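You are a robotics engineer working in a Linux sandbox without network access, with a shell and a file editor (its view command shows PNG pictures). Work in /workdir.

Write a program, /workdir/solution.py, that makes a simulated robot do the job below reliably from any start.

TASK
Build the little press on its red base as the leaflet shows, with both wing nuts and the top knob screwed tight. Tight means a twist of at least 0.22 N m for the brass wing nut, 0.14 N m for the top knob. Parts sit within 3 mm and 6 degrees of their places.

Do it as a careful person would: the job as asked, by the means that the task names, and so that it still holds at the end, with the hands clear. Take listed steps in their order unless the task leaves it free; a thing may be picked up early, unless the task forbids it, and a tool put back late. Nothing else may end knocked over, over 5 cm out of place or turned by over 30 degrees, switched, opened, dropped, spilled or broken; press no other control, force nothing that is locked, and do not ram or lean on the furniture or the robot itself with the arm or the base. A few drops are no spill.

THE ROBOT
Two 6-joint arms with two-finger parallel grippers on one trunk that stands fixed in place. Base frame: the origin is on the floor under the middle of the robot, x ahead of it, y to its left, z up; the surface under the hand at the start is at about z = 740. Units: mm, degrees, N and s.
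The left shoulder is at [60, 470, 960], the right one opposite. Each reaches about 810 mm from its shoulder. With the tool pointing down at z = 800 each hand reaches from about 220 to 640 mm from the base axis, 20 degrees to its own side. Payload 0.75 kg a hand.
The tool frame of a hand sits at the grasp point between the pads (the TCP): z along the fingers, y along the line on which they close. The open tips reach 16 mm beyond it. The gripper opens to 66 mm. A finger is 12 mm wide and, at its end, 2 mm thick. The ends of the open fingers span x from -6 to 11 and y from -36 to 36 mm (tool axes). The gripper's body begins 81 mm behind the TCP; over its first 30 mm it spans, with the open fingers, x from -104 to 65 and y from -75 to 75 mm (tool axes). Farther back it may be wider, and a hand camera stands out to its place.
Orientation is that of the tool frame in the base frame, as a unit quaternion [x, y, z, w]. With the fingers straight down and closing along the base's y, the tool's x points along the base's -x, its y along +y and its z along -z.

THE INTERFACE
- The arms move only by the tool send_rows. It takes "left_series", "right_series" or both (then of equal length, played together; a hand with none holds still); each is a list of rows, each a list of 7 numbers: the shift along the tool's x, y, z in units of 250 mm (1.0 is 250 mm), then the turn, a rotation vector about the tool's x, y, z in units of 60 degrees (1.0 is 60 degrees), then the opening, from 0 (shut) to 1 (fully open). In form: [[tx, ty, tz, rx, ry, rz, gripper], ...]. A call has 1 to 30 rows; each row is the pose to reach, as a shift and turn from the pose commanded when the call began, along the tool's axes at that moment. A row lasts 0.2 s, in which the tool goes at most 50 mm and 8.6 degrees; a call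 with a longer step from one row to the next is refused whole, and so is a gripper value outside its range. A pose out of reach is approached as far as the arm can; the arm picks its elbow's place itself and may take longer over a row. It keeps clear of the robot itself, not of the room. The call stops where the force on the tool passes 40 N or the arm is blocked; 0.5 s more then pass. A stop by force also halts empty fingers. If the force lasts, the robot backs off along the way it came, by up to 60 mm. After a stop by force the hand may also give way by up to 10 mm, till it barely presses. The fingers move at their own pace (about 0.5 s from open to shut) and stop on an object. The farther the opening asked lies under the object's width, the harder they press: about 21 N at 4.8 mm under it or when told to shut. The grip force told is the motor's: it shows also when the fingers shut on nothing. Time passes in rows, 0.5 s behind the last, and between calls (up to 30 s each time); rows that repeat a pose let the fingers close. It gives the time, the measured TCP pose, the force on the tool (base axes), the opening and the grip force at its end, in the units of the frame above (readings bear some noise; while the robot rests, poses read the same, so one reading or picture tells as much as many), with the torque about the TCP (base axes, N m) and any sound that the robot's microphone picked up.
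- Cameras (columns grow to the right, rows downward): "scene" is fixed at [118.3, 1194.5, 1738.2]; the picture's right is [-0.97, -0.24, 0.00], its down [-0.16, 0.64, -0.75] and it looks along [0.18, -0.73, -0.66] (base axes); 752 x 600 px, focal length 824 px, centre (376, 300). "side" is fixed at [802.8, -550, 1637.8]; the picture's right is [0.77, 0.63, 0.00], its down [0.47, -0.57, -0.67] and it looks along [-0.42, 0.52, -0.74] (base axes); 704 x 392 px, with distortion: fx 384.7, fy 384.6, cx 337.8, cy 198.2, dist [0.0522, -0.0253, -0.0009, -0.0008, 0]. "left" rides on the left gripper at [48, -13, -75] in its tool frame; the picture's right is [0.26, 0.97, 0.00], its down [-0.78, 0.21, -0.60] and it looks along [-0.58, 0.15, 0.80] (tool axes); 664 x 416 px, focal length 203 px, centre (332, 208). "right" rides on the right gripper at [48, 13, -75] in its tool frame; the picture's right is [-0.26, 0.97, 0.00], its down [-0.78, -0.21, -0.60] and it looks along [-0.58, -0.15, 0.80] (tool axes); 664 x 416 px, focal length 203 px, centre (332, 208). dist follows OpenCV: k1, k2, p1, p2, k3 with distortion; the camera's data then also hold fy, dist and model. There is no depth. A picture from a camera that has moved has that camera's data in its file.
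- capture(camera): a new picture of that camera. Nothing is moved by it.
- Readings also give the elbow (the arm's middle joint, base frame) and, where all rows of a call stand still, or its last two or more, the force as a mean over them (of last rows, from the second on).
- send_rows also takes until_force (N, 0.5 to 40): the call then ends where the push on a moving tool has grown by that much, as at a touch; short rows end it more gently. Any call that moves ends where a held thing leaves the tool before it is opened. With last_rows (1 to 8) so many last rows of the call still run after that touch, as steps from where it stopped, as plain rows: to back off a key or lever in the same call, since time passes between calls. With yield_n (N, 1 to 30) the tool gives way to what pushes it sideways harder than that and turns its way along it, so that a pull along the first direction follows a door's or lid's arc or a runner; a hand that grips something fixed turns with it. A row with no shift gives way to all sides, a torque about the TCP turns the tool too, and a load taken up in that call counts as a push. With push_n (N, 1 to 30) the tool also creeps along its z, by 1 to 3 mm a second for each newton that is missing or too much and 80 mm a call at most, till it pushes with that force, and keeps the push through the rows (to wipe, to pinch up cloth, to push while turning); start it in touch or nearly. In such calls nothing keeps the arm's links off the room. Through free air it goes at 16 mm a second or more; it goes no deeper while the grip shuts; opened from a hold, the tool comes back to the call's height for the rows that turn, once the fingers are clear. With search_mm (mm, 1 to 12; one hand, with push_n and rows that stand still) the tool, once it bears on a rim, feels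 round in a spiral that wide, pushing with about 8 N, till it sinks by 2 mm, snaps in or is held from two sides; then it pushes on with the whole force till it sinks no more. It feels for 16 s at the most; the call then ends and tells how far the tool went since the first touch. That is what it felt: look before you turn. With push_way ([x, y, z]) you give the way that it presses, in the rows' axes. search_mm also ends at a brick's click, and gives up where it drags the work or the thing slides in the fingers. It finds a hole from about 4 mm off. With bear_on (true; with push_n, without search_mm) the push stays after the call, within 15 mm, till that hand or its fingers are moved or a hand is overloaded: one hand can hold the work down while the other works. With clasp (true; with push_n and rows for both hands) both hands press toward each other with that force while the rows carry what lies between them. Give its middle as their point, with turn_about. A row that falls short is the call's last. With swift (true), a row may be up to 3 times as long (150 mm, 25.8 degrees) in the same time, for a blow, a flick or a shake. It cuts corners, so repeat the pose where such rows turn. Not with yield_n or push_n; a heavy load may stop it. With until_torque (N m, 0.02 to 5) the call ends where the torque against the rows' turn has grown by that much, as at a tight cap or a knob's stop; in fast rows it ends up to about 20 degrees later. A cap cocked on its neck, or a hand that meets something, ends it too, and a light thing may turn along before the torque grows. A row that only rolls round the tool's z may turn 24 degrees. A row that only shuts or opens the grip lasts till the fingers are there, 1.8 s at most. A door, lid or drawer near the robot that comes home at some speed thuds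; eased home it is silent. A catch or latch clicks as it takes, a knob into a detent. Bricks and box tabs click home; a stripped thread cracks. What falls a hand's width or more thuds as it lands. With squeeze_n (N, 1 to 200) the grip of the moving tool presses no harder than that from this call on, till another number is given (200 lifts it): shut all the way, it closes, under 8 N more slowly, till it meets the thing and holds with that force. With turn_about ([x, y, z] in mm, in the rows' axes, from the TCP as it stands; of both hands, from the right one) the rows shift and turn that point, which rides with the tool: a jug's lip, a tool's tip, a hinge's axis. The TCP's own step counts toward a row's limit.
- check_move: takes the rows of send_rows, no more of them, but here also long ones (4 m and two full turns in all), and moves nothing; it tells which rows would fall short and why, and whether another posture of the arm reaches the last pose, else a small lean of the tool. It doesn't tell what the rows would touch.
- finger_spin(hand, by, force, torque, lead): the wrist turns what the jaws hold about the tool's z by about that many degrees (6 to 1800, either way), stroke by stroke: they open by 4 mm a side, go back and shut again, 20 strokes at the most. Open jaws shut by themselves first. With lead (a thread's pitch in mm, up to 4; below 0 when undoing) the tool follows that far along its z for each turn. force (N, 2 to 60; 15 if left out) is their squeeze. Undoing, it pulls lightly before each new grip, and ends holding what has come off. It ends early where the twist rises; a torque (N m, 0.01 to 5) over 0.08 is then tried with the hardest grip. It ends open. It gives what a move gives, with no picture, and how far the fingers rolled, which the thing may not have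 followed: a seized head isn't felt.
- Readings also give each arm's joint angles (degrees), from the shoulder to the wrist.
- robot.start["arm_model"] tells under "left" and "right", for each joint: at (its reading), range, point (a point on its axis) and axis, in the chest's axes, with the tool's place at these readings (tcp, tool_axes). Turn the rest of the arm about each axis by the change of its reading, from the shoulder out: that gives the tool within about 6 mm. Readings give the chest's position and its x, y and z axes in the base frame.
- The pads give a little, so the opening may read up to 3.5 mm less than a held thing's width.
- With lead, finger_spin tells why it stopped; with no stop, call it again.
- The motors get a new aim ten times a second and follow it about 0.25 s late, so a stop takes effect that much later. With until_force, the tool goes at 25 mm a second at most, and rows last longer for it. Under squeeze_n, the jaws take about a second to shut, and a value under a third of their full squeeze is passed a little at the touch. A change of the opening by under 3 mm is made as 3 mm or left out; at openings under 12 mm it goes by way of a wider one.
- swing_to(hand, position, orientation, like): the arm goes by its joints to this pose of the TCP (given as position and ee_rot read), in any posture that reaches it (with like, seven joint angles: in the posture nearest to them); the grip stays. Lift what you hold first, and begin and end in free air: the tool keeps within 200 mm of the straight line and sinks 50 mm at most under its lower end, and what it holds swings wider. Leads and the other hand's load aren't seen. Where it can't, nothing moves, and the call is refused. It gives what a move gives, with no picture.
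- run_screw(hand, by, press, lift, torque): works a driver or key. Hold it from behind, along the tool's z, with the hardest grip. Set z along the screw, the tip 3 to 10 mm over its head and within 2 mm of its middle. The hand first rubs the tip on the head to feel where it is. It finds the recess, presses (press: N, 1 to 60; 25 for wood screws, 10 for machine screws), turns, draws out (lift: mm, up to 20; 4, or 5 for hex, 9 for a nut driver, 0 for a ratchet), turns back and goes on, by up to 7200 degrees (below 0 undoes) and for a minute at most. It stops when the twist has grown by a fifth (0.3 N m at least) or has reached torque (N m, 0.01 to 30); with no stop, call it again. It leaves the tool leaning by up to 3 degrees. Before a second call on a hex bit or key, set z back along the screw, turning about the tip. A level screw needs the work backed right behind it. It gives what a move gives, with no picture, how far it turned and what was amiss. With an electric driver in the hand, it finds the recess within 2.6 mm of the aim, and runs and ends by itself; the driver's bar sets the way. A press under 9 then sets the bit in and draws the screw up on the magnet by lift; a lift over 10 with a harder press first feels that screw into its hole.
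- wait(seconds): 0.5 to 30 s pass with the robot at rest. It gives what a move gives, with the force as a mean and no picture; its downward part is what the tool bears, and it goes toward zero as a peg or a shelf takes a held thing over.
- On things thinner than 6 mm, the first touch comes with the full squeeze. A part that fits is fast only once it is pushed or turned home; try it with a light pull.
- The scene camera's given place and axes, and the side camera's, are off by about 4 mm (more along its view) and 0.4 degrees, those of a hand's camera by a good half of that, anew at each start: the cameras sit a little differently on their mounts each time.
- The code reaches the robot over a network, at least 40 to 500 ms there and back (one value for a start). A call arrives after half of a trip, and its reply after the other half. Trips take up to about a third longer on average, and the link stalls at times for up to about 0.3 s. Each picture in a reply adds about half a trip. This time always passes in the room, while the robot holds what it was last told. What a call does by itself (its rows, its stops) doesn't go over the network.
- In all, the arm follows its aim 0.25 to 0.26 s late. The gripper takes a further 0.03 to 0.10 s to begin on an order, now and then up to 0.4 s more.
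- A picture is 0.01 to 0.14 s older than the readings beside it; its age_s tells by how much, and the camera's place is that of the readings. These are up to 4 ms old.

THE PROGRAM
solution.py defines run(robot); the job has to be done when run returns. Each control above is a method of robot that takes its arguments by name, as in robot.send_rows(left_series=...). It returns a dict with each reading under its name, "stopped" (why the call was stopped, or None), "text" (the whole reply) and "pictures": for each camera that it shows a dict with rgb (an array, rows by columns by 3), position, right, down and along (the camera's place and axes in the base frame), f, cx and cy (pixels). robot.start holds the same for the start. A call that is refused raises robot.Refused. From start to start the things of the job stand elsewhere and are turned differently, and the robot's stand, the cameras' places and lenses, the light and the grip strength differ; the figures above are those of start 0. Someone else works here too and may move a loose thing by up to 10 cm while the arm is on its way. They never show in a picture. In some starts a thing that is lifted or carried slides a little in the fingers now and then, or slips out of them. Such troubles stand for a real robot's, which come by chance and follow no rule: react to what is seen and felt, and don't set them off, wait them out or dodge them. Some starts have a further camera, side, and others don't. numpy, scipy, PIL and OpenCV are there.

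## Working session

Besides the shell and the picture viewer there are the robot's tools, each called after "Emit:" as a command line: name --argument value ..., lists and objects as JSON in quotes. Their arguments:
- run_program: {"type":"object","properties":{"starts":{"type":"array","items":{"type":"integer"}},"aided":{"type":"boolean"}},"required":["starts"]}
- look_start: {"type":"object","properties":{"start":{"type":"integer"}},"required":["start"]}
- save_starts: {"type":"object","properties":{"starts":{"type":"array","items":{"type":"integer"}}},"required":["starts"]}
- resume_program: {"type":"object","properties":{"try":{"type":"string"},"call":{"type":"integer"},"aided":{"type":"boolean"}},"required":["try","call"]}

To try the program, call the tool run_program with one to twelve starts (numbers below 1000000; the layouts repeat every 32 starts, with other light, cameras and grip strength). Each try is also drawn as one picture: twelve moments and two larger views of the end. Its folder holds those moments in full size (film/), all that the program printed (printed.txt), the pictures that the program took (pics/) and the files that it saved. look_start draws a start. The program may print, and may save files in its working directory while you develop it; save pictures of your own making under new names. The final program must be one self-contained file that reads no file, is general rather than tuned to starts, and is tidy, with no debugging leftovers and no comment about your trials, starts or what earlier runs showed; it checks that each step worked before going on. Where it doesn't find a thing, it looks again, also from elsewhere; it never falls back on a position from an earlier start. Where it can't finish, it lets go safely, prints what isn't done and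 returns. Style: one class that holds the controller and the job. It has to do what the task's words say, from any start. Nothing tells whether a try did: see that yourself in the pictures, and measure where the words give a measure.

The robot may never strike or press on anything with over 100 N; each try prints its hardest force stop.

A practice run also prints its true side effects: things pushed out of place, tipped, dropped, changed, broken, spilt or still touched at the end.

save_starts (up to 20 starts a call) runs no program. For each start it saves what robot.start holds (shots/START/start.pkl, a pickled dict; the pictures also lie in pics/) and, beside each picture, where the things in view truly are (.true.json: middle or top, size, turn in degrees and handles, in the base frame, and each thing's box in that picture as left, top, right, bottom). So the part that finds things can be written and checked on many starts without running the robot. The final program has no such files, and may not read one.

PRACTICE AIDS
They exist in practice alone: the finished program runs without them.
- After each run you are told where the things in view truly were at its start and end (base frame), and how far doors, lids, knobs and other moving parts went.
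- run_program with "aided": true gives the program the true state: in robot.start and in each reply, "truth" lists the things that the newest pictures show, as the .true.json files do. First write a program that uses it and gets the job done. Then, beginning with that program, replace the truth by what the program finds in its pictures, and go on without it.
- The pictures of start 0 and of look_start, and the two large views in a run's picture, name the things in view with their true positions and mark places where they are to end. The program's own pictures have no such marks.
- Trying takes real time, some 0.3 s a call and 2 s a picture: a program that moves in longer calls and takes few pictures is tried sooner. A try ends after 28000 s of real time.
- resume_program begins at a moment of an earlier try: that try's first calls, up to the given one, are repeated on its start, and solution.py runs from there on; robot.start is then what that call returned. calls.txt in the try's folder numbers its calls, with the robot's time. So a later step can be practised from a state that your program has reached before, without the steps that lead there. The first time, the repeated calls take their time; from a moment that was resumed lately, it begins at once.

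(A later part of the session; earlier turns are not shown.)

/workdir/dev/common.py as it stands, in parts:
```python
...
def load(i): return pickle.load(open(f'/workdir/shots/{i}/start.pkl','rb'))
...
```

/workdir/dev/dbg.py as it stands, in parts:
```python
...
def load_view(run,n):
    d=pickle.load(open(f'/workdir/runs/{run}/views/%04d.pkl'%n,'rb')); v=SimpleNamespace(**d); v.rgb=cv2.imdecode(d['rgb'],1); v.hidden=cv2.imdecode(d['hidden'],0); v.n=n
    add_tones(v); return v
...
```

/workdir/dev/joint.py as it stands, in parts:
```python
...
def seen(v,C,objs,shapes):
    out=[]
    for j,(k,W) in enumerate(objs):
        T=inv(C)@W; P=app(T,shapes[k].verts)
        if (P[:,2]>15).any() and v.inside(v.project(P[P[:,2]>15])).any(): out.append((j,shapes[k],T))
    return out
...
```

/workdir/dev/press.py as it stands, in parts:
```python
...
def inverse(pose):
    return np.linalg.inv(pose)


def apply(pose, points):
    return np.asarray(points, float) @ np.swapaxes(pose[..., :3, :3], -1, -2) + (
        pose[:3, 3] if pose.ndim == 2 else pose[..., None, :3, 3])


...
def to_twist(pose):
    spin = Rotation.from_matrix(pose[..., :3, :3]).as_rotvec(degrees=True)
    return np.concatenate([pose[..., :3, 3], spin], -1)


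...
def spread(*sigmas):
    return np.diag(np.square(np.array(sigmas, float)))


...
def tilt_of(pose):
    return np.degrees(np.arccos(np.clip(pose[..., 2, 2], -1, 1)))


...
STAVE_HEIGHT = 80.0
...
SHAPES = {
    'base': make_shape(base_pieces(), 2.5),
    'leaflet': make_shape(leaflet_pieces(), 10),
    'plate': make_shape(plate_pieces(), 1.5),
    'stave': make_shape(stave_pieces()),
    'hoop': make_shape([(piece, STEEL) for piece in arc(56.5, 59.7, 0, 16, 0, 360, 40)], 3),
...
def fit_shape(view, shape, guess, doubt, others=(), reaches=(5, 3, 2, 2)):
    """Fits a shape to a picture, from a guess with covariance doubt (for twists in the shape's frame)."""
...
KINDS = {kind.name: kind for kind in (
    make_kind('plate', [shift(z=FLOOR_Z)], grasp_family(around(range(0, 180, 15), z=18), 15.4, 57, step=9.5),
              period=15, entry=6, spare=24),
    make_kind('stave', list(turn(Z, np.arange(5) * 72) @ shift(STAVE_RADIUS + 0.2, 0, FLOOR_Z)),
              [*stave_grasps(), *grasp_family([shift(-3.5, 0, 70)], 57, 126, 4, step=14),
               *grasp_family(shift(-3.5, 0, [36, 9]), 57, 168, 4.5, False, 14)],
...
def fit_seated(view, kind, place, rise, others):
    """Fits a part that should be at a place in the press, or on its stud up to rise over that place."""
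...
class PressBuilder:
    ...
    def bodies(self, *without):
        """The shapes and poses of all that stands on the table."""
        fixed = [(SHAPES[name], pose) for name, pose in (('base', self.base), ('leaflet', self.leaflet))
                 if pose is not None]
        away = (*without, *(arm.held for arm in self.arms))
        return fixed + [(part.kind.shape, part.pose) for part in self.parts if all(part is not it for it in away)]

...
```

```bash
cd /workdir; cat dev/src/55_find.py dev/src/20_shapes.py; cat dev/devrun.py
```

```text
# ------------------------------------------------------------------ finding things

GRID_STEP = 3
GRID = np.moveaxis(np.mgrid[200:850:GRID_STEP, -780:700:GRID_STEP], 0, -1)
SIGNS = {'base': (RED, 18, 72), 'beam': (WOOD, 11, 43), 'wheel': (RED, 10, 45), 'hoop': (None, 14, 58),
         'plate': (None, 2, 40), 'stave': (WOOD, 10, 26), 'nut': (BRASS, 9, 10), 'knob': (BLACK, 16, 11)}


def likeness(view, pixels, paint):
    """How much the pixels look like a paint, from 0 to 1."""
    red, green, blue = np.moveaxis(np.log(pick_pixels(view.rgb, pixels) / view.white + 0.05), -1, 0)
    warm, yellow = red - green, green - blue
    if paint == RED:
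        return ramp(warm - np.maximum(yellow, 0), 0.2, 0.5)
    if paint == WOOD:
        return ramp(warm, 0.05, 0.13) * ramp(yellow, 0.05, 0.12) * ramp(yellow - warm, 0.45, 0.2)
    if paint == BRASS:
        return ramp(yellow - 0.8 * warm, 0.15, 0.45) * ramp(warm, 0, 0.1)
    return ramp(green, -0.45, -0.85) * ramp(warm + yellow, 0.15, 0)


def cover(view, bodies):
    """A mask of the pixels that show the fingers or one of the bodies."""
    mask = view.hidden.copy()
    for shape, pose in seen_from(view, bodies):
        for corners in shape.pieces:
            corners = apply(pose, corners)
            if corners[:, 2].min() > 20:
                cv2.fillConvexPoly(mask, cv2.convexHull(project(view, corners).round().astype(np.int32)), 1)
    return cv2.dilate(mask, np.ones((3, 3), np.uint8))


def likely_places(views, name, others=()):
    """Places on the table, the likeliest first, that show a thing's sign: a disc of its paint, or a rim."""
    paint, height, radius = SIGNS[name]
    total, count = 0, 0.7
    for view in views:
        pixels, seen = pixels_of(view, apply(inverse(view.pose), np.insert(GRID, 2, TABLE_Z + height, -1)))
        seen &= pick_pixels(cover(view, others), pixels) == 0
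        if paint is None:
            slopes = np.gradient(cv2.remap(view.tones, pixels.astype(np.float32), None, cv2.INTER_LINEAR), axis=(0, 1))
            slopes = slopes[0] + 1j * slopes[1]
            sign = np.square(slopes).sum(-1) / (np.square(np.abs(slopes)).sum(-1) + 0.03 ** 2)
        else:
            sign = likeness(view, pixels, paint)
        total, count = total + sign * seen, count + seen
    x, y = np.mgrid[-33:34, -33:34] * GRID_STEP
    signs, apart = total / count, np.hypot(x, y) - radius
    if paint is None:
        rim = np.exp(2j * np.arctan2(y, x) - np.square(apart / 2.5)) * GRID_STEP ** 2 / (28 * radius)
        scores = sum(cv2.filter2D(np.array(part(signs)), -1, np.array(part(rim))) for part in (np.real, np.imag))
    else:
        inner, outer = (cv2.filter2D(signs, -1, area / area.sum()) for area in (apart < 0, abs(apart - 18) < 6))
        off_table = np.maximum(np.percentile(inner, 30, 0), np.percentile(inner, 30, 1)[:, None])
        scores = inner - 0.8 * outer - 3 * off_table
    while scores.max() > 0.08:
        place = GRID[np.unravel_index(scores.argmax(), scores.shape)]
        yield place, scores.max()
        scores[np.linalg.norm(GRID - place, axis=-1) < 25] = 0


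def find_base(views):
    """The base's pose, or None."""
    for place, _ in islice(likely_places(views, 'base'), 3):
        fits = [fit_base(view, shift(*place, TABLE_Z), spread(10, 10, .1, .1, .1, .1), 30) for view in views]
        fit = max(fits, key=lambda fit: fit.quality * (fit.weight > 150))
        if fit.quality > 0.35 and fit.weight > 150:
            return shift(*fit.pose[:2, 3], TABLE_Z)
    return None


def fit_base(view, guess, doubt, reach, others=(), reaches=(5, 3, 2, 2)):
    slides = level_slides(reach, max(1.5, reach / 18))
    guess = search_shape([view], SHAPES['base'], [guess], slides, others, 400)[0]
    return fit_shape(view, SHAPES['base'], guess, doubt, others, reaches)


def fit_base_freely(view, guess, reach):
    """Fits the base for a camera that may be turned far from where it is taken to be."""
    doubt = spread(20, 20, 20, 5, 5, 5)
    rough = fit_base(view, guess, doubt, reach, reaches=(10, 7, 5, 3))
    return max((fit_shape(view, SHAPES['base'], rough.pose @ turn(Z, yaw), doubt, reaches=(7, 5, 3, 2, 2))
                for yaw in (0, -7, 7, -14, 14)), key=lambda fit: fit.quality)


def find_leaflet(views, base):
    """The pose of the leaflet, which stands behind the base, or None."""
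    shape, guesses = SHAPES['leaflet'], base @ shift(280) @ turn(Z, np.arange(-24, 25, 2))
    fits = [fit_shape(view, shape, search_shape([view], shape, guesses, level_slides(140, 4))[0],
                      spread(10, 10, 3, .3, 1, 2)) for view in views]
    best = max(fits, key=lambda fit: fit.quality * (fit.weight > 70))
    return best.pose if best.quality > 0.5 else None


def fit_part(view, kind, guess, doubt, others):
    """Fits a part to a picture, doubt being given along the base's axes."""
    level = np.kron(np.eye(2), guess[:3, :3].T)
    doubt = level @ doubt @ level.T + spread(0, 0, 0, 0, 0, 5 * kind.round)
    fit = fit_shape(view, kind.shape, guess, doubt, others)
    fit.sound = fit.quality > 0.3 and fit.weight > 12
    return fit


def fit_resting(views, kind, spot, reach, others, rests=None):
    """Fits a part that lies near a spot on the table, in whichever way. Returns its fit in each view."""
    guesses = np.concatenate([spot @ lies for lies in kind.lies[:rests]])
    found = search_shape(views, kind.shape, guesses, level_slides(reach, 1.5), others, 100)
    guesses = [*found, *guesses][:3]
    tries = [[fit_part(view, kind, guess, spread(4, 4, 1, *[.7 + tilt_of(guess) / 30] * 2, 8), others)
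              for view in views] for guess in guesses]
    return max(tries, key=lambda fits: sum(fit.quality * fit.sound for fit in fits))


def fit_seated(view, kind, place, rise, others):
    """Fits a part that should be at a place in the press, or on its stud up to rise over that place."""
    guesses = [place]
    if kind.pitch:
        spins = turn(Z, np.arange(0, max(kind.look_alike, 1), 15))
        slides = np.outer(np.arange(rise + 1), (0, 0, 1))
        guesses = search_shape([view], kind.shape, place @ spins, slides, others)[:2]
    doubt = spread(.6, .6, .6, .6, .6, 5 if kind.pitch else 1.5)
    return max((fit_part(view, kind, guess, doubt, others) for guess in guesses), key=lambda fit: fit.quality)


def band_contrast(view, pose, others):
    """How much darker a picture is on the bands of a stave at pose than on those of one turned end for end."""
    shape = SHAPES['stave']
    corners = np.clip(project(view, apply(inverse(view.pose) @ pose, shape.corners)), 0, view.size)
    pixels = np.stack(np.meshgrid(*np.linspace(corners.min(0), corners.max(0), 50).T), -1).reshape(-1, 2)
    pixels = pixels[pick_pixels(view.hidden, pixels) == 0]
    hits = [trace(view, seen_from(view, [(shape, way), *others]), pixels) for way in (pose, pose @ END_FOR_END)]
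    shown = (hits[0].body <= 0) & (hits[1].body <= 0) & ((hits[0].paint == BLACK) != (hits[1].paint == BLACK))
    this, that = (np.log(pick_pixels(view.rgb, pixels[shown & (hit.paint == BLACK)])[:, 0] + 8.0) for hit in hits)
    count = min(len(this), len(that))
    return (that.mean() - this.mean()) * ramp(count, 2, 20) if count else 0.0


def nearest_views(views, kind, spot, others, count=3):
    """The views that show most of a part at a spot."""
    shown = [expected_edges(view, kind.shape, inverse(view.pose) @ spot @ kind.rests[0], seen_from(view, others)).weight.sum()
             * view.focal / (inverse(view.pose) @ spot)[2, 3] for view in views]
    return [views[number] for number in np.argsort(shown)[::-1][:count] if shown[number] > 0]


def identify(views, kind, place, others):
    """The pose of a part of this kind near a place on the table, and how well it fits the pictures."""
    spot = shift(*place, TABLE_Z)
    views = nearest_views(views, kind, spot, others)
    if not views:
        return spot, 0.0
    fits = fit_resting(views, kind, spot, 18, others)
    return max(fits, key=lambda fit: fit.quality * fit.sound).pose, np.mean([fit.quality * fit.sound for fit in fits])


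# ------------------------------------------------------------------ models of the things

GROUND, RED, SHADE, WOOD, BRASS, BLACK, STEEL, FINGER, HOLE, PAPER = range(10)
PAINTS = np.array([[1, 1, 1], [.85, .28, .33], [.36, .07, .09], [1.05, .74, .55],
                   [.9, .66, .18], [.25, .27, .32], [1, 1, 1.15], [.3, .3, .36], [.3, .3, .35], [1.3, 1.3, 1.45]])
OPPONENT = np.array([[.4, .45, .15], [1.3, -1.3, 0], [.7, .7, -1.4]], np.float32)


def box(x0, x1, y0, y1, z0, z1):
    return np.array([[x, y, z] for x in (x0, x1) for y in (y0, y1) for z in (z0, z1)], float)


def lathe(profile, sides=24, x=0.0, y=0.0):
    angles = np.arange(sides) * 2 * np.pi / sides
    return np.array([[x + r * np.cos(a), y + r * np.sin(a), z] for r, z in profile for a in angles])


def rod(radius, z0, z1, sides=20, x=0.0, y=0.0):
    return lathe([(radius, z0), (radius, z1)], sides, x, y)


def ring(profile, first, last, count):
    cuts = apply(turn(Z, np.linspace(first, last, count + 1)), [(r, 0, z) for r, z in profile])
    return [np.vstack(pair) for pair in pairwise(cuts)]


def arc(r0, r1, z0, z1, first, last, count):
    return ring([(r0, z0), (r0, z1), (r1, z0), (r1, z1)], first, last, count)


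def make_shape(pieces, step=2.0):
    """A body of convex pieces, each (corners, paint) or (corners, top paint, side paint).

    Holds the planes of the faces, for casting rays, and points along the edges, for fitting.
    """
    planes, first, paint, samples = [], [], [], []
    for number, (corners, *paints) in enumerate(pieces):
        hull = ConvexHull(corners)
        alike = (np.abs(hull.equations[:, None] - hull.equations) * [1, 1, 1, .02]).max(2) < 2e-3
        faces, face_of = np.unique(alike.argmax(1), return_inverse=True)
        face_of = face_of + len(planes)
        first.append(len(planes))
        planes += list(hull.equations[faces])
        paint += [paints[0] if plane[2] > .5 else paints[-1] for plane in hull.equations[faces]]
        for a, neighbours in enumerate(hull.neighbors):
            for opposite, b in enumerate(neighbours):
                if a < b and face_of[a] != face_of[b]:
                    start, end = corners[np.delete(hull.simplices[a], opposite)]
                    length = np.linalg.norm(end - start)
                    count = max(1, round(length / step))
                    samples += [[*(start + (end - start) * (k + .5) / count), *(end - start) / length,
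                                 face_of[a], face_of[b], number] for k in range(count)]
    samples, planes = np.array(samples), np.array(planes, np.float32)
    faces = samples[:, 6:8].astype(int)
    return SimpleNamespace(
        pieces=[piece[0] for piece in pieces], corners=np.vstack([piece[0] for piece in pieces]),
        planes=planes, first=np.array(first), paint=np.array(paint),
        owner=np.repeat(np.arange(len(first)), np.diff(first + [len(planes)])),
        points=samples[:, :3], along=samples[:, 3:6], faces=faces, piece=samples[:, 8].astype(int),
        sharp=(planes[faces[:, 0], :3] * planes[faces[:, 1], :3]).sum(1) < .88)


FLOOR_Z = 14.0
POST_Y = 88.0
STAVE_RADIUS = 50.0
STAVE_HEIGHT = 80.0


def base_pieces():
    red = arc(69.5, 74.9, FLOOR_Z, 26.2, -172.5, 172.5, 16)
    for slot in range(0, 360, 72):
        red += arc(40.7, 44.7, FLOOR_Z, 19.3, slot - 26.2, slot + 26.2, 6)
        red += arc(55.4, 60.5, FLOOR_Z, 21.5, slot - 26.2, slot + 26.2, 6)
    steel = []
    for side in (-1, 1):
        red += [box(-15.7, 15.7, side * 65, side * 120.2, 0, 10),
                box(-97.5, -68.5, side * 9.2, side * 12.5, FLOOR_Z, 22.2)]
        steel += [rod(7, 10, 123.7, 16, y=side * POST_Y),
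                  lathe([(3.3, 123.7), (3.3, 153), (1.8, 155)], 16, y=side * POST_Y)]
    return ([(piece, RED, SHADE) for piece in red] + [(piece, STEEL) for piece in steel]
            + [(rod(72.4, 0, FLOOR_Z, 32), SHADE), (box(-97.5, -68.5, -12.5, 12.5, 10, FLOOR_Z), SHADE)])


def plate_pieces():
    radii = [ring + side for ring in (31, 26, 21, 16, 11) for side in (0.8, -0.8)]
    holes = [(rod(radius, 2, 3.02 + 0.02 * k, 24), STEEL if k % 2 else HOLE) for k, radius in enumerate(radii)]
    return holes + [(rod(40, 0, 3, 40), STEEL), (rod(4, 3, 13, 16), STEEL), (rod(7.7, 13, 27), STEEL)]


def stave_pieces():
    slats = [(apply(turn(Z, angle), box(45.8, 54, -8.6, 8.6, 0, STAVE_HEIGHT)), WOOD) for angle in (-22.6, 0, 22.6)]
    bands = arc(53.7, 56, 15.5, 24.6, -31.3, 31.3, 6) + arc(53.7, 58.2, 47, 57.8, -31.4, 31.4, 6)
    return [(corners - (STAVE_RADIUS, 0, 0), paint) for corners, paint in slats + [(band, BLACK) for band in bands]]


def beam_pieces():
    holes = [(rod(4, 70.5, 71.55, 16, x=x), BLACK) for x in (-POST_Y, POST_Y)]
    return holes + [(rod(43.3, 0, 11.5, 32), WOOD), (box(-105, 105, -16, 16, 50.3, 71.5), WOOD),
                    (rod(14.8, 11.5, 17.6), BLACK), (rod(6.5, 17.6, 92.5, 16), STEEL),
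                    (apply(turn(Z, 30), rod(13, 71.5, 75, 6)), BRASS), (rod(9.3, 92.5, 96), STEEL),
                    (box(-4.9, 4.9, -4.9, 4.9, 96, 106), STEEL), (lathe([(3, 106), (3, 113), (1.8, 115)], 12), STEEL)]


def wheel_pieces():
    pieces = ring([(37, 0), (37, 11.8), (42.9, 11.8), (45, 9.8), (45, 2), (42.9, 0)], 0, 360, 24)
    for quarter in turn(Z, np.arange(4) * 90):
        pieces += [apply(quarter, box(5.5, 11.7, -11.7, 11.7, 0, 11.8)),
                   apply(quarter @ shift(z=6) @ turn(Y, 90), rod(3.5, 11.7, 38, 12))]
    return [(piece, RED) for piece in pieces]


def nut_pieces():
    wing = [(6.3, 1.75), (17.1, 6.5), (20.5, 12.1), (20.5, 18.6), (17, 22.4), (13.1, 22.1), (9, 15)]
    return [(rod(8.8, 0, 11), BRASS)] + [
        (np.array([[side * x, y, z] for x, z in wing for y in (-1.8, 1.8)]), BRASS) for side in (-1, 1)]


def leaflet_pieces():
    slant = turn(Z, -90) @ turn(X, 60)
    return [(apply(slant, box(-210, 210, low, high, -1, 0)), PAPER) for low, high in pairwise(np.linspace(0, 297, 13))]


def finger_pieces(gap):
    root = [(18.7, y, -34.9) for y in (7.1, 24.6)]
    wedge = ([(x, y, 16.2) for x in (-1.25, 8.5) for y in (0, 1.6)] + root
             + [(-26.1, y, -52.6) for y in (7, 23)] + [(x, y, -57.5) for x in (-22.7, 20.5) for y in (7.2, 24)])
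    knuckle = root + [(17.8 + 9.9 * np.cos(a), y, -49.3 + 9.9 * np.sin(a))
                      for a in np.radians(np.arange(-90, 60, 20)) for y in (7.1, 26)]
    pieces = np.array(wedge), np.array(knuckle), box(-18.5, 20.5, 7.7, 23.7, -80, -57)
    return [((piece + (0, gap / 2, 0)) * (1, side, 1), FINGER) for side in (1, -1) for piece in pieces]


SHAPES = {
    'base': make_shape(base_pieces(), 2.5),
    'leaflet': make_shape(leaflet_pieces(), 10),
    'plate': make_shape(plate_pieces(), 1.5),
    'stave': make_shape(stave_pieces()),
    'hoop': make_shape([(piece, STEEL) for piece in arc(56.5, 59.7, 0, 16, 0, 360, 40)], 3),
    'beam': make_shape(beam_pieces()),
    'nut': make_shape(nut_pieces(), 1.0),
    'wheel': make_shape(wheel_pieces()),
    'knob': make_shape([(rod(13.4, 10.8, 22.2, 24), BLACK), (rod(7, 0, 10.8, 16), BRASS)], 1.0),
}
# The studs are so thin that they could pass between the points of a finger, so they get a wider berth.
SHAPES['base'].pieces += [rod(7, 123, 161, y=side * POST_Y) for side in (-1, 1)]


import os
os.environ['OMP_NUM_THREADS']='1'; os.environ['OPENBLAS_NUM_THREADS']='1'
from dbg import *
import copy, traceback, sys, resource
cv2.setNumThreads(1)
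class Proxy:
    def __init__(s,robot): s.r=robot; s.n=0; s.start=robot.start; s.Refused=robot.Refused; s.truth=robot.start.get('truth'); s.last=robot.start; s.t=0; s.calls=[]; s.log=print
    def __getattr__(s,name):
        f=getattr(s.r,name)
        def call(**kw):
            r=f(**kw); s.n+=1
            if r.get('truth'): s.truth=r['truth']
            if 'time_s' in r: s.t=r['time_s']
            if name!='capture': s.last=r
            s.calls.append((s.n,name,kw,{k:v for k,v in r.items() if k not in('pictures','text') and (k!='truth' or not s.calls or v!=s.seen)})); s.seen=r.get('truth')
            if r.get('stopped'): s.log('STOPPED',r['stopped'][:110])
            odd=[l for l in r.get('text','').split('\n') if l and not l.startswith(('time_s','left','right','chest','stopped','truth','stops so far'))]
            if odd and name!='capture': s.log('TEXT',str(odd)[:200])
            return r
        return call
def short(T): return '[%.1f %.1f %.1f y%.0f t%.0f]'%(*T[:3,3],yaw_of(T),tilt_of(T))
def traced(name,show=lambda s,*a,**k:''):
    def method(s,*a,**k):
        s.say('>',name,show(s,*a,**k)); s.depth+=1
        try: r=getattr(PressBuilder,name)(s,*a,**k)
        except RuntimeError as e: s.say('!!',name,e); raise
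        finally: s.depth-=1
        if isinstance(r,(bool,float,np.floating)): s.say('<',name,r if isinstance(r,bool) else round(float(r),2))
        return r
    return method
class Dev(PressBuilder):
    skip=(); limit=1e9
    def __init__(s,robot,resume=None,**options):
        p=Proxy(robot); s.robot=p; s.depth=0; s.trace=None; p.log=s.say; os.makedirs('views',exist_ok=True); os.makedirs('ck',exist_ok=True)
        if resume:
            st=pickle.load(open(f'/workdir/runs/{resume}.pkl','rb')); p.n=st.pop('n'); s.__dict__.update(st); s.depth=0
            for part in s.parts: part.kind=KINDS[part.kind]; part.contrast=getattr(part,'contrast',0.)
            s.shunned={name:np.zeros((2,len(k.grasps))) for name,k in KINDS.items()}
            for a in s.arms: a.plan=None
        else: super().__init__(p)
        s.resumed=bool(resume); s.__dict__.update(options)
    def say(s,*a):
        with open('log.txt','a') as f: print('%d %.0fs'%(s.robot.n,s.robot.t),' '*s.depth,*a,file=f)
    def checkpoint(s):
        if any(a.held for a in s.arms): return
        kinds=[p.kind for p in s.parts]; plans=[a.plan for a in s.arms]; replies=[a.reply for a in s.arms]
        for p in s.parts: p.kind=p.kind.name
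        for a in s.arms: a.plan=None; a.reply={k:v for k,v in a.reply.items() if k not in('pictures','truth')}
        st={k:v for k,v in s.__dict__.items() if k not in('robot','trace')}; st['n']=s.robot.n
        pickle.dump(st,open(f'ck/{s.robot.n}.pkl','wb'))
        for p,k in zip(s.parts,kinds): p.kind=k
        for a,p,r in zip(s.arms,plans,replies): a.plan=p; a.reply=r
    def keep(s,view):
        arm=view.arm
        if not hasattr(view,'png'): view.png=cv2.imencode('.png',view.rgb)[1],cv2.imencode('.png',view.hidden)[1]
        d=dict(rgb=view.png[0],hidden=view.png[1],focal=view.focal,centre=view.centre,size=view.size,pose=view.pose,white=view.white,fits=view.fits,
               bodies=[('base',s.base)]*(s.base is not None)+[(p.kind.name,p.pose) for p in s.parts],truth=view.truth,leaflet=s.leaflet,side=None)
        if arm: d.update(side=arm.side,gap=arm.gap,mount=arm.mount,joints=arm.joints,tool=tool_pose(arm),held=arm.held and arm.held.kind.name,grip=arm.grip)
        pickle.dump(d,open('views/%04d.pkl'%view.n,'wb'))
    def look(s,arm):
        v=super().look(arm); v.n=s.robot.n; v.arm=arm; v.fits=[]; v.truth=s.robot.truth; s.keep(v); return v
    def fixed_view(s,camera):
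        v=super().fixed_view(camera); v.n=s.robot.n; v.arm=None; v.fits=[]; v.truth=s.robot.truth; s.keep(v); return v
    def set_right(s,views):
        out=super().set_right(views)
        for v in out: s.keep(v)
        if len(out)<len(views): s.say('fixed views dropped',len(views)-len(out))
        return out
    def survey(s,k):
        views=super().survey(k); s.say('SURVEY',k,[v.n for v in views]); return views
    def tell(s,name,pose):
        c=[t for t in s.robot.truth or [] if NAMES.get(t['name'])==name]
        if not c: return ''
        t=min(c,key=lambda t:np.linalg.norm(true_pose(t)[:3,3]-pose[:3,3]))
        return 'true %s y%d t%d z%s'%(np.array(t['centre']).astype(int),t['yaw'],t['tilt'],np.array(t['foot_top_z']).astype(int))
    def take_stock(s):
        t0=time.process_time(); before=list(s.parts); traced('take_stock')(s)
        s.say('stock cpu %.0f'%(time.process_time()-t0),len(s.parts),'parts; leaflet',short(s.leaflet))
        for p in s.parts:
            if all(p is not o for o in before): s.say('   new',p.kind.name,short(p.pose),s.tell(p.kind.name,p.pose))
    def measure(s,view,part,*a):
        before=part.pose; f=super().measure(view,part,*a)
        view.fits.append((part.kind.name,before,f.pose,f.quality)); s.keep(view)
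        s.say('fit',part.kind.name,'q%.2f w%d'%(f.quality,f.weight),short(f.pose),'moved',to_twist(inverse(before)@f.pose).round(1),s.tell(part.kind.name,f.pose))
        return f
    def measure_lying(s,arm,part,reach):
        super().measure_lying(arm,part,reach); s.say('lies',short(part.pose),'contrast %.2f'%part.contrast)
    def measure_held(s,arm,*a):
        super().measure_held(arm,*a); s.say('in hand',to_twist(shift(*-PAD)@arm.grip@arm.plan.grasp@shift(*PAD)).round(1))
    def sight_base(s,arm,view):
        before=view.pose; n=len(arm.sightings); f=super().sight_base(arm,view)
        view.fits.append(('base',s.base,f.pose,f.quality)); s.keep(view)
        s.say('base',arm.side,'q%.2f w%d'%(f.quality,f.weight),'pred',to_twist(inverse(s.base)@f.pose).round(1),len(arm.sightings)>n)
        return f
    def base_error(s,view,others):
        e=super().base_error(view,others); view.fits.append(('base',s.base,e@s.base,0)); s.keep(view); s.say('base error',to_twist(inverse(s.base)@e@s.base).round(1)); return e
    def sight_seat(s,view,part,place,rise=0):
        r=super().sight_seat(view,part,place,rise); f=fit_seated(view,part.kind,view.fits[-1][2]@inverse(s.base)@place,rise,s.bodies(part))
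        view.fits.append((part.kind.name,place,f.pose,f.quality)); s.keep(view)
        s.say('seat',part.kind.name,r,'q%.2f w%d'%(f.quality,f.weight),to_twist(inverse(place)@f.pose).round(1),s.tell(part.kind.name,place)); return r
    def settle(s,arm,goal,within,below,point=FINGERTIP):
        s.trace=(goal,point,[])
        try: return super().settle(arm,goal,within,below,point)
        finally: t=s.trace; s.trace=None; s.say('settle',' '.join(t[2]),s.miss(arm,goal,point)[1].round(1),'elbow %d'%arm.joints[2])
    def lower(s,arm,goal,point,*a,**k):
        s.trace=(goal,point,[])
        try: return super().lower(arm,goal,point,*a,**k)
        finally: t=s.trace; s.trace=None; s.say('lower',' '.join(t[2]),s.miss(arm,goal,point)[1].round(1))
    def slide(s,arm,*a,**k):
        super().slide(arm,*a,**k)
        if s.trace: s.trace[2].append('S(%.1f %.1f %.1f)'%(*-s.miss(arm,*s.trace[:2])[0],))
    def nudge(s,arm,*a,**k):
        super().nudge(arm,*a,**k)
        if s.trace: s.trace[2].append('(%.1f %.1f %.1f|%.0f)'%(*-s.miss(arm,*s.trace[:2])[0],arm.reply[arm.side+'_contact_force'][2]))
    def draw_near(s,arm):
        q=arm.joints; T=tool_pose(arm); super().draw_near(arm)
        if arm.joints is not q: s.say('drawn',(tool_pose(arm)-T)[:3,3].round(),'G %.1f -> %.1f'%(strain(q,3.5),strain(arm.joints,3.5)),np.round(arm.reply[arm.side+'_contact_force']),s.tell('beam',arm.held.pose))
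    def wiggle(s,arm,*a,**k):
        z=tool_pose(arm)[2,3]; super().wiggle(arm,*a,**k); s.say('wiggle sank %.1f'%(z-tool_pose(arm)[2,3]))
    def set_gap(s,arm,gap,**kw):
        super().set_gap(arm,gap,**kw); s.say('gap',round(gap,1),'->',arm.gap,'force',arm.reply[arm.side+'_grasp_force'])
    def turn_wrist(s,arm,roll,*a,**k):
        r=super().turn_wrist(arm,roll,*a,**k)
        s.say('roll %.1f -> %.1f twist %.2f gap %.1f'%(roll,arm.joints[5],s.twist(arm),arm.gap),'F',np.round(arm.reply[arm.side+'_contact_force']).astype(int),'off',(-s.miss(arm,s.goal,ON_AXIS)[0]).round(1),s.tell(s.screwing.kind.name,s.screwing.pose)[5:]); return r
    def take_over(s,*a):
        s.goal=super().take_over(*a); return s.goal
    def driver_pose(s,part,*a):
        s.screwing=part; r=super().driver_pose(part,*a); s.say('driver',r[1].side,'lean',r[0]); return r
    def undone(s): return [k for k in super().undone() if k.name not in s.skip]
    def get_bearings(s):
        if s.resumed: return
        super().get_bearings(); s.say('BASE',s.base[:2,3].round(1))
        for a in s.arms: s.say(a.side,'errors',a.errors.round(1))
    def advance(s,kind):
        if s.robot.t>s.limit: raise TimeoutError
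        s.checkpoint(); s.t0=time.process_time(); s.say('ADVANCE',kind.name); super().advance(kind)
    pick_up=traced('pick_up',lambda s,p:'%s %s cost %.1f seat %s lean %d %d w%.0f %s -> %s cpu %.0f'%(p.part.kind.name,p.arm.side,p.cost,p.seat,180-tilt_of(p.part.pose@p.grasp),180-tilt_of(p.target@p.grasp),p.width,short(p.part.pose),short(p.target),time.process_time()-s.t0))
    for _n in 'tell_ends relay fit_in catch_thread screw_down tighten withdraw put_aside'.split(): locals()[_n]=traced(_n)
    def finish(s):
        s.say('END undone',[k.name for k in s.undone()])
        pickle.dump(s.robot.calls,open('calls.pkl','wb')); s.say('cpu %.0f s, %d MB'%(time.process_time(),resource.getrusage(0).ru_maxrss/1024))
def guarded(d,f=lambda d:d.run()):
    try: f(d)
    except Exception: traceback.print_exc(file=sys.stdout)
    d.finish()
def start_number(): return int(os.getcwd().split('start')[-1])
```

```bash
cd /workdir; sed -n 1,223p dev/src/30_vision.py; cat dev/dbg.py; cat dev/t17.py
```

```text
# ------------------------------------------------------------------ measuring in pictures

def given_pose(picture):
    return from_axes(picture['position'], [picture[axis] for axis in ('right', 'down', 'along')])


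def make_view(picture, pose):
    """A picture freed of distortion and colour cast, taken by a camera at pose."""
    rgb, focal = picture['rgb'], picture['f']
    centre = np.array([picture['cx'], picture['cy']]) - 0.5
    if picture.get('dist') is not None:
        lens, plain = (np.array([[focal, 0, centre[0]], [0, fy, centre[1]], [0, 0, 1]])
                       for fy in (picture.get('fy', focal), focal))
        rgb = cv2.undistort(rgb, lens, np.array(picture['dist']), None, plain)
    view = SimpleNamespace(rgb=rgb, focal=focal, centre=centre, size=np.array(rgb.shape[1::-1]), pose=pose,
                           hidden=np.zeros(rgb.shape[:2], np.uint8))
    x, y = np.mgrid[260:640:8, -600:600:8].reshape(2, -1)
    pixels, seen = pixels_of(view, apply(inverse(pose), np.c_[x, y, np.full(x.shape, TABLE_Z)]))
    colours = pick_pixels(rgb, pixels[seen]).astype(float)
    colours = colours[(colours.min(1) > 55) & (colours.min(1) > 0.6 * colours.max(1))]
    white = np.median(colours, 0) if len(colours) > 10 else np.array([150, 148, 132])
    view.white = white
    add_tones(view)
    return view


def add_tones(view):
    """Brightness and two colour contrasts for each pixel, and their slopes in thousandths."""
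    view.tones = (view.rgb / view.white).astype(np.float32) @ OPPONENT.T
    smooth = cv2.GaussianBlur(view.tones, (0, 0), 1.0)
    view.slopes = [cv2.Sobel(smooth, -1, 1 - k, k, scale=125).astype(np.int16) for k in (0, 1)]


def project(view, points):
    return points[..., :2] / np.maximum(points[..., 2:], 1) * view.focal + view.centre


def pick_pixels(image, pixels):
    column, row = np.moveaxis(np.clip(pixels.round(), 0, np.array(image.shape[1::-1]) - 1).astype(int), -1, 0)
    return image[row, column]


def pixels_of(view, points):
    """Where points of the camera's frame lie in the picture, and which of them do so clear of the fingers."""
    pixels = project(view, points)
    inside = (points[..., 2] > 15) & ((pixels >= 2) & (pixels < view.size - 3)).all(-1)
    return pixels, inside & (pick_pixels(view.hidden, pixels) == 0)


def hide_fingers(view, mount, gap):
    for corners, _ in finger_pieces(gap):
        outline = project(view, apply(inverse(mount), corners)).round().astype(np.int32)
        cv2.fillConvexPoly(view.hidden, cv2.convexHull(outline), 1)
    view.hidden = cv2.dilate(view.hidden, np.ones((5, 5), np.uint8))


def cast_rays(shape, eye, rays):
    """How far each ray runs till it meets the shape, and the face that it meets."""
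    height = (shape.planes[:, :3] @ eye + shape.planes[:, 3]).astype(np.float32)[:, None]
    depth, face = np.full(len(rays), np.inf), np.zeros(len(rays), int)
    for start in range(0, len(rays), 500):
        some = slice(start, start + 500)
        slope = shape.planes[:, :3] @ rays[some].T.astype(np.float32)
        slope[slope == 0] = 1e-9
        crossing = -height / slope
        entering = np.where(slope < 0, crossing, -np.inf)
        enter = np.maximum.reduceat(entering, shape.first)
        leave = np.minimum.reduceat(np.where(slope > 0, crossing, np.inf), shape.first)
        enter[(enter > leave) | (enter < 0)] = np.inf
        depth[some] = enter.min(0)
        face[some] = np.where(shape.owner[:, None] == enter.argmin(0), entering, -np.inf).argmax(0)
    return depth, face


def trace(view, bodies, pixels):
    """What the pixels would show of bodies, a list of (shape, pose seen from the camera)."""
    count = len(pixels)
    rays = np.c_[(pixels - view.centre) / view.focal, np.ones(count)]
    hit = SimpleNamespace(depth=np.full(count, 1e6), paint=np.full(count, GROUND), normal=np.zeros((count, 3)),
                          body=np.full(count, -1), piece=np.full(count, -1))
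    for number, (shape, pose) in enumerate(bodies):
        corners = project(view, apply(pose, shape.corners))
        near = np.flatnonzero(((pixels >= corners.min(0)) & (pixels <= corners.max(0))).all(1))
        depth, face = cast_rays(shape, inverse(pose)[:3, 3], rays[near] @ pose[:3, :3])
        front = depth < hit.depth[near]
        near, face = near[front], face[front]
        hit.depth[near], hit.paint[near], hit.body[near] = depth[front], shape.paint[face], number
        hit.normal[near], hit.piece[near] = shape.planes[face, :3] @ pose[:3, :3].T, shape.owner[face]
    return hit


def expected_edges(view, shape, pose, others, most=1200):
    """The edge points of a shape that should show, with their directions and changes of colour."""
    facing = (shape.planes[:, :3] @ inverse(pose)[:3, 3] + shape.planes[:, 3] > 0)[shape.faces].sum(1)
    index = np.flatnonzero((facing == 1) | ((facing == 2) & shape.sharp))
    index = index[pixels_of(view, apply(pose, shape.points[index]))[1]]
    index = index[np.linspace(0, len(index) - 1, min(most, len(index))).astype(int)]
    points = apply(pose, shape.points[index])
    pixels, depth = project(view, points), points[:, 2]
    along = project(view, points + 0.1 * shape.along[index] @ pose[:3, :3].T) - pixels
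    length = np.linalg.norm(along, axis=1) + 1e-12
    across = along[:, ::-1] * (1, -1) / length[:, None]
    hit = trace(view, [(shape, pose), *others], np.vstack([pixels - across / 2, pixels + across / 2]))
    far, paint, body, piece = (np.reshape(a, (2, -1)) for a in (hit.depth, hit.paint, hit.body, hit.piece))
    normal = hit.normal.reshape(2, -1, 3)
    slack, stretch = 1 + 2.5 * depth / view.focal, length * 10 * depth / view.focal
    keep = ((body == 0) & (piece == shape.piece[index])).any(0) & (far.min(0) > depth - slack) & (stretch > 0.3)
    keep &= (paint[0] != paint[1]) | ((normal[0] * normal[1]).sum(1) < 0.85) | (np.ptp(far, axis=0) > slack + 2)
    fine = np.where((paint == HOLE).any(0), ramp(depth / view.focal, 1.3, 0.6), 1)
    keep &= (paint != SHADE).any(0) & (fine > 0)
    change = (PAINTS[paint[1]] - PAINTS[paint[0]]) @ OPPONENT.T
    change[(paint == STEEL).any(0) & (paint != HOLE).all(0)] = 0
    change /= np.linalg.norm(change, axis=1)[:, None] + 1e-9
    weight = np.where(paint[0] != paint[1], 1, 0.4) * np.minimum(1, stretch) * fine
    return SimpleNamespace(points=points[keep], pixels=pixels[keep], across=across[keep],
                           change=change[keep], weight=weight[keep])


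def edge_strength(edges, slopes):
    """How well colour slopes (per edge point, in the last but one axis) match what is expected."""
    expected = np.einsum('...ij,ij->...i', slopes, edges.change.astype(np.float32))
    return np.where(edges.change.any(1), expected, np.sqrt(np.einsum('...j,...j', slopes, slopes)))


def find_edges(view, edges, reach):
    """How far across each expected edge the real one lies, in pixels, and how plain it is."""
    steps = np.arange(-reach - 1, reach + 1.01, 0.5)
    line = edges.pixels + edges.across * steps[:, None, None]
    beside = edges.across[:, ::-1] * (-1, 1)
    tones = sum(cv2.remap(view.tones, (line + k * beside).astype(np.float32), None, cv2.INTER_CUBIC,
                          borderMode=cv2.BORDER_REPLICATE) for k in (-1, 0, 1)) / 3
    strength = edge_strength(edges, tones[2:] - tones[:-2])
    before, here, after, steps = strength[:-2], strength[1:-1], strength[2:], steps[2:-2]
    peak = (here >= after) & (here > before) & (here > 0.015) & (pick_pixels(view.hidden, line[2:-2]) == 0)
    merit = peak * np.sqrt(np.abs(here)) * np.exp(-0.5 * (steps[:, None] / (0.7 * reach)) ** 2)
    best = merit.argmax(0), np.arange(merit.shape[1])
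    before, here, after = before[best], here[best], after[best]
    fine = 0.25 * np.clip((before - after) / np.minimum(before - 2 * here + after, -1e-9), -1, 1)
    return steps[best[0]] + fine, peak[best] * here ** 2 / (here ** 2 + 0.06 ** 2)


def edge_slopes(view, edges, pose):
    """By how many pixels each edge moves across itself per twist of the shape in its own frame."""
    points, depth = edges.points, edges.points[:, 2:]
    pull = np.c_[edges.across, -(edges.across * points[:, :2]).sum(1, keepdims=True) / depth] * view.focal / depth
    return np.c_[pull @ pose[:3, :3], np.radians(np.cross(points - pose[:3, 3], pull)) @ pose[:3, :3]]


def seen_from(view, bodies):
    from_base = inverse(view.pose)
    return [(shape, from_base @ pose) for shape, pose in bodies]


def slide_merits(view, edges, slides):
    """How well the edges lie on the picture's after each of the slides, which are along the base's axes."""
    merits, slides = [], (slides @ view.pose[:3, :3]).astype(np.float32)
    points, across = edges.points.astype(np.float32), edges.across.astype(np.float32) / 1000
    for start in range(0, len(slides), 500):
        pixels = project(view, points + slides[start:start + 500, None]).astype(np.float32)
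        slopes = sum(cv2.remap(image, pixels, None, cv2.INTER_NEAREST) * part[:, None]
                     for image, part in zip(view.slopes, across.T))
        shown = cv2.remap(view.hidden, pixels, None, cv2.INTER_NEAREST) == 0
        merits.append(np.tanh(edge_strength(edges, slopes) / 0.08) * shown @ edges.weight)
    return np.concatenate(merits)


def level_slides(reach, step):
    steps = np.linspace(-reach, reach, 2 * round(reach / step) + 1)
    return np.stack(np.meshgrid(steps, steps, 0), -1).reshape(-1, 3)


def search_shape(views, shape, guesses, slides, others=(), most=160):
    """The guesses, each moved by the slide that suits the pictures best, the likeliest first."""
    others, found = [seen_from(view, others) for view in views], []
    for guess in guesses:
        merits, weight = np.zeros(len(slides)), 5.0
        for view, bodies in zip(views, others):
            edges = expected_edges(view, shape, inverse(view.pose) @ guess, bodies, most)
            if len(edges.weight):
                merits += slide_merits(view, edges, slides)
                weight += edges.weight.sum()
        found.append((merits.max() / weight, shift(*slides[merits.argmax()]) @ guess))
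    return [pose for _, pose in sorted(found, key=lambda entry: -entry[0])]


def fit_shape(view, shape, guess, doubt, others=(), reaches=(5, 3, 2, 2)):
    """Fits a shape to a picture, from a guess with covariance doubt (for twists in the shape's frame)."""
    fit = SimpleNamespace(pose=guess, quality=0.0, weight=0.0, knowledge=np.zeros((6, 6)))
    others = seen_from(view, others)
    guess = pose = inverse(view.pose) @ guess
    prior = inverse(doubt)
    for reach in reaches:
        edges = expected_edges(view, shape, pose, others)
        if len(edges.weight) < 8:
            return fit
        offsets, plainness = find_edges(view, edges, reach)
        slopes, home, step = edge_slopes(view, edges, pose), to_twist(inverse(pose) @ guess), np.zeros(6)
        for _ in range(6):
            weight = edges.weight * plainness / (1 + ((offsets - slopes @ step) / (0.3 * reach)) ** 2) ** 2
            knowledge = slopes.T @ (slopes * weight[:, None])
            step = np.linalg.solve(knowledge + prior, slopes.T @ (weight * offsets) + prior @ home)
        pose = pose @ from_twist(step)
    agreement = plainness * np.exp(-0.5 * ((offsets - slopes @ step) / 0.7) ** 2)
    fit.pose, fit.knowledge, fit.weight = view.pose @ pose, knowledge, edges.weight.sum()
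    fit.quality = agreement @ edges.weight / fit.weight
    return fit


def fit_mount(picture, mount, gap):
    """Where the hand camera truly sits on the tool, from the look of the fingers."""
    view = make_view(picture, given_pose(picture))
    view.pose = mount
    fingers = make_shape(finger_pieces(gap), 1.5)
    edges = expected_edges(view, fingers, inverse(mount), (), 500)
    edges.weight = edges.weight * edges.change.any(1)
    slides = np.mgrid[-6:6.1:0.6, -6:6.1:0.6, -10:10.1:1].reshape(3, -1).T @ mount[:3, :3].T
    merits = slide_merits(view, edges, slides)
    lever = carry_over(mount)
    fit = fit_shape(view, fingers, shift(*slides[merits.argmax()]), lever @ spread(2, 2, 2, .2, .2, .2) @ lever.T,
                    reaches=(6, 4, 3, 2, 2))
    return inverse(fit.pose) @ mount


import pickle, glob, time, json
import press
from press import *
from common import load, truth, sheet, gam, plot
np.set_printoptions(suppress=True,linewidth=200,precision=2)
def logs(*names): return [r for n in names for r in pickle.load(open(f'/workdir/runs/{n}/log.pkl','rb'))]
def campose(p): return from_axes(p['position'],[p[a] for a in('right','down','along')])
def nominal_mount(h):
    s=1 if h=='left' else -1
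    return from_axes([47.6,-12.5*s,-75],np.array([[.2563*s,-.7756,-.5769],[.9666,.2056*s,.153*s],[0,-.5968,.8024]]).T)
def overlay(view,items,others=(),scale=3,crop=None,pad=12,g=.7,text=None):
    B=inverse(view.pose); items=[(s,B@T) for s,T in items]; others=[(s,B@T) for s,T in others]
    pts=[expected_edges(view,sh,T,[o for o in items if o[1] is not T]+others,most=4000).pixels for sh,T in items]; u=np.vstack(pts) if pts else np.zeros((0,2))
    if crop is None: crop=np.r_[np.maximum(u.min(0)-pad,0),np.minimum(u.max(0)+pad,view.size)].astype(int) if len(u) else (0,0,*view.size)
    crop=np.array(crop)
    im=gam(view.rgb[crop[1]:crop[3],crop[0]:crop[2]],g)
    if scale>20: scale=scale/max(im.shape[:2])
    im=cv2.resize(im,None,fx=scale,fy=scale,interpolation=cv2.INTER_CUBIC)
    for k,p in enumerate(pts):
        for q in (p-crop[:2]+.5)*scale-.5: cv2.circle(im,(int(q[0]*4),int(q[1]*4)),4,[(0,255,0),(0,255,255),(0,90,255),(255,0,255)][k%4],-1,cv2.LINE_AA,2)
    if text: cv2.putText(im,text,(4,14),0,.5,(255,255,255),3); cv2.putText(im,text,(4,14),0,.5,(0,0,200),1)
    return im
NAMES={'drain plate':'plate','stave panel':'stave','press hoop':'hoop','press beam':'beam','hand wheel':'wheel','brass wing nut':'nut','top knob':'knob','leaflet':'leaflet'}
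def true_pose(t):
    c=np.array(t['centre'],float); R=turn(Z,t['yaw']); k=NAMES[t['name']]
    if k=='nut':
        R=R@turn(X,t['tilt']); return shift(*c)@R@shift(z=-11.5)
    return shift(*c)@R@shift(z=-t['size'][2]/2 if t['tilt'] or t['foot_top_z'][0]!=740 else 740-c[2])
def load_view(run,n):
    d=pickle.load(open(f'/workdir/runs/{run}/views/%04d.pkl'%n,'rb')); v=SimpleNamespace(**d); v.rgb=cv2.imdecode(d['rgb'],1); v.hidden=cv2.imdecode(d['hidden'],0); v.n=n
    add_tones(v); return v
def view_numbers(run): return sorted(int(f[-8:-4]) for f in glob.glob(f'/workdir/runs/{run}/views/*.pkl'))
import os
os.environ['OMP_NUM_THREADS']='1'; os.environ['OPENBLAS_NUM_THREADS']='1'
from dbg import *
import sys
cv2.setNumThreads(1)
B=pickle.load(open('/workdir/dev/bases.pkl','rb')); L=pickle.load(open('/workdir/dev/leaflets.pkl','rb'))
def world(i):
    d=PressBuilder.__new__(PressBuilder)
    def arm(side,s):
        sh=shift(60,470*s,960); m=np.array([s,1,1,s,1,s]); return SimpleNamespace(side=side,shoulder=sh,stand=sh,offsets=np.zeros(6),held=None,gap=66.,opening=1.,mirror=m,joints=PARKED*m)
    d.arms=[arm('left',1),arm('right',-1)]; d.base=shift(*B[i][:2,3],TABLE_Z); d.leaflet=L[i] if i!=14 else d.base@shift(260)
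    d.parts=[SimpleNamespace(kind=KINDS[NAMES[t['name']]],pose=true_pose(t),seat=None,done=False) for t in truth(i) if NAMES.get(t['name']) in KINDS]
    for p in d.parts: p.pose=spot_of(p.kind,p.pose)@nearest_rest(p.kind,p.pose)
    d.shunned={name:np.zeros((2,len(k.grasps))) for name,k in KINDS.items()}; d.fine=[]
    return d
def play(d,stop=None):
    out=[]
    for _ in range(30):
        if not d.undone(): break
        kind=d.undone()[0]
        if kind.name==stop: break
        if not d.loose(kind): out.append(kind.name+' unseen'); d.parts+=[SimpleNamespace(kind=kind,pose=d.base@kind.seats[k],seat=k,done=True) for k in d.open_seats(kind)]; continue
        try: p=d.plan_ahead(kind) or d.plan_fitting(kind)
        except RuntimeError as e: out.append('%s FAIL %s'%(kind.name,[q.pose[:2,3].round() for q in d.loose(kind)])); break
        lean=lambda T:round(180-tilt_of(T@p.grasp)); n=p.part.kind.name
        out.append('%s%s%s %s %.1f(%d,%d)'%(n,'' if p.seat is not None else '~','*' if p.width>50 or (n in('beam','nut') and p.width<16) else '',p.arm.side[0],p.cost,lean(p.part.pose),lean(p.target)))
        p.part.pose=p.rest
        if p.seat is not None:
            p.part.pose=shift(z=-kind.drop)@p.rest; p.part.seat=p.seat; p.part.done=True
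            if kind.pitch:
                try: r=d.driver_pose(p.part,p.part.pose[:3,3]+(0,0,15),56 if n=='nut' else 40); out[-1]+='D%s%d'%(r[1].side[0],r[0])
                except RuntimeError: out[-1]+='DFAIL'
    return out
if __name__=='__main__':
    for i in map(int,sys.argv[1:]):
        d=world(i); t0=time.time(); out=play(d); print(i,d.base[:2,3],'%.0fs'%(time.time()-t0),'; '.join(out),flush=True)
```

```bash
cd /workdir/dev; cat > t80.py <<'EOF'
import os
os.environ['OMP_NUM_THREADS']='1'; os.environ['OPENBLAS_NUM_THREADS']='1'
from dbg import *
import sys,re
cv2.setNumThreads(1)
S=SHAPES['stave']; top=S.points[:,2]>STAVE_HEIGHT-8
TOP=SimpleNamespace(**vars(S)|{k:getattr(S,k)[top] for k in('points','along','faces','piece','sharp')})
K=KINDS['stave']; rows=[]
for run in sys.argv[2:]:
    log=open(f'/workdir/runs/{run}/log.txt').read().split('\n')
    ns=[int(l.split()[0]) for l in log if ' seat stave' in l or ' seat plate' in l]
    for n in sorted(set(ns)):
        try: v=load_view(run,n)
        except FileNotFoundError: continue
        base=v.bodies[0][1]; seen=[f for f in v.fits if f[0]=='base'][-1][2]
        tr=[t for t in v.truth if t['name']=='stave panel']
        tb=[t for t in v.truth if 'base' in t['name']]
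        for k,seat in enumerate(K.seats):
            place=seen@seat
            others=[(SHAPES[nm],T) for nm,T in v.bodies if not(nm=='stave' and np.linalg.norm(T[:3,3]-place[:3,3])<12)]
            f=fit_shape(v,TOP,place,spread(1,1,.6,.6,.6,1.5),others); g=fit_seated(v,K,place,0,others)
            off=np.linalg.norm((apply(f.pose,(0,0,80))-apply(place,(0,0,80)))[:2])
            c=apply(place,(-2,0,40)); t=min(tr,key=lambda t:np.linalg.norm(np.array(t['centre'])-c)) if tr else None
            d=np.linalg.norm(np.array(t['centre'])-c) if t else 999
            known=any(nm=='stave' and np.linalg.norm(T[:3,3]-place[:3,3])<12 for nm,T in v.bodies)
            rows.append((run,n,k,known,d,t['tilt'] if t else -1,f.weight,f.quality,off,g.weight,g.quality,tilt_of(g.pose),np.linalg.norm(to_twist(inverse(place)@g.pose)[:2])))
pickle.dump(rows,open(sys.argv[1],'wb'))
EOF
(python t80.py /tmp/a.pkl 030_start71 030_start76 030_start78 030_start80 030_start81 & python t80.py /tmp/b.pkl 030_start82 030_start77 030_start83 030_start66 030_start67; wait) 2>&1 | tail -5
python - <<'EOF'
import pickle,numpy as np
R=pickle.load(open('/tmp/a.pkl','rb'))+pickle.load(open('/tmp/b.pkl','rb'))
np.set_printoptions(suppress=True,precision=2,linewidth=200)
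good=np.array([r[6:] for r in R if r[3] and r[4]<25 and r[5]<3]); empty=np.array([r[6:] for r in R if not r[3] and r[4]>35])
print(len(good),len(empty))
for name,a in(('good',good),('empty',empty)):
    print(name,'w q off | w q tilt off'); print(np.percentile(a,[1,5,10,25,50,75,90,95,99,100],0).T)
    b=a[a[:,0]>20]; print(len(b)); print(np.percentile(b,[0,1,5,10,25,50,75,90,95,99,100],0).T[1:3])
for r in R:
    if r[3] and not(r[4]<25 and r[5]<3): print(r[:3],np.array(r[4:]))
EOF
```

```text
145 150
good w q off | w q tilt off
[[  0.     0.     6.76  29.79  43.85  52.29  59.51  61.86  66.34  70.2 ]
 [  0.     0.     0.46   0.58   0.66   0.71   0.74   0.77   0.85   0.86]
 [  0.     0.     0.14   0.38   0.65   0.9    1.26   1.36   1.98   2.59]
 [ 45.64  53.15  63.84  96.02 130.01 152.32 183.69 186.34 197.49 205.2 ]
 [  0.29   0.37   0.42   0.5    0.57   0.64   0.68   0.7    0.72   0.74]
 [  0.05   0.09   0.11   0.18   0.26   0.38   0.51   0.57   0.75   1.53]
 [  0.07   0.11   0.15   0.21   0.33   0.44   0.53   0.62   0.73   0.74]]
117
[[0.46 0.47 0.53 0.56 0.6  0.67 0.72 0.75 0.78 0.85 0.86]
 [0.07 0.11 0.25 0.29 0.44 0.7  0.95 1.26 1.39 1.98 2.59]]
empty w q off | w q tilt off
[[  0.     2.45  12.42  32.6   48.74  56.39  60.87  66.46  71.41  78.42]
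 [  0.     0.     0.01   0.05   0.11   0.18   0.29   0.32   0.38   0.4 ]
 [  0.     0.     0.03   0.11   0.23   0.39   0.58   0.76   0.89   0.92]
 [ 40.69  53.27  70.    92.39 136.12 173.85 199.93 217.09 234.29 260.89]
 [  0.03   0.04   0.06   0.07   0.12   0.16   0.22   0.27   0.33   0.35]
 [  0.02   0.03   0.05   0.08   0.13   0.18   0.25   0.3    0.41   0.53]
 [  0.02   0.03   0.06   0.09   0.13   0.2    0.31   0.35   0.41   1.26]]
128
[[0.   0.   0.02 0.04 0.07 0.13 0.2  0.31 0.33 0.39 0.4 ]
 [0.01 0.02 0.05 0.08 0.15 0.26 0.43 0.64 0.77 0.9  0.92]]
('030_start71', 236, 1) [ 12.31  10.    39.01   0.31   1.13 141.72   0.38   0.82   1.18]
('030_start71', 269, 1) [ 5.05 22.   24.28  0.08  0.12 66.96  0.19  0.12  0.19]
('030_start71', 354, 1) [  4.92  22.    59.86   0.09   0.4  137.71   0.12   0.19   0.25]
('030_start71', 354, 4) [18.56 19.    0.    0.    0.   45.24  0.22  0.07  0.17]
('030_start76', 343, 2) [ 53.27 120.    57.6    0.27   0.32 155.76   0.21   0.1    0.12]
```

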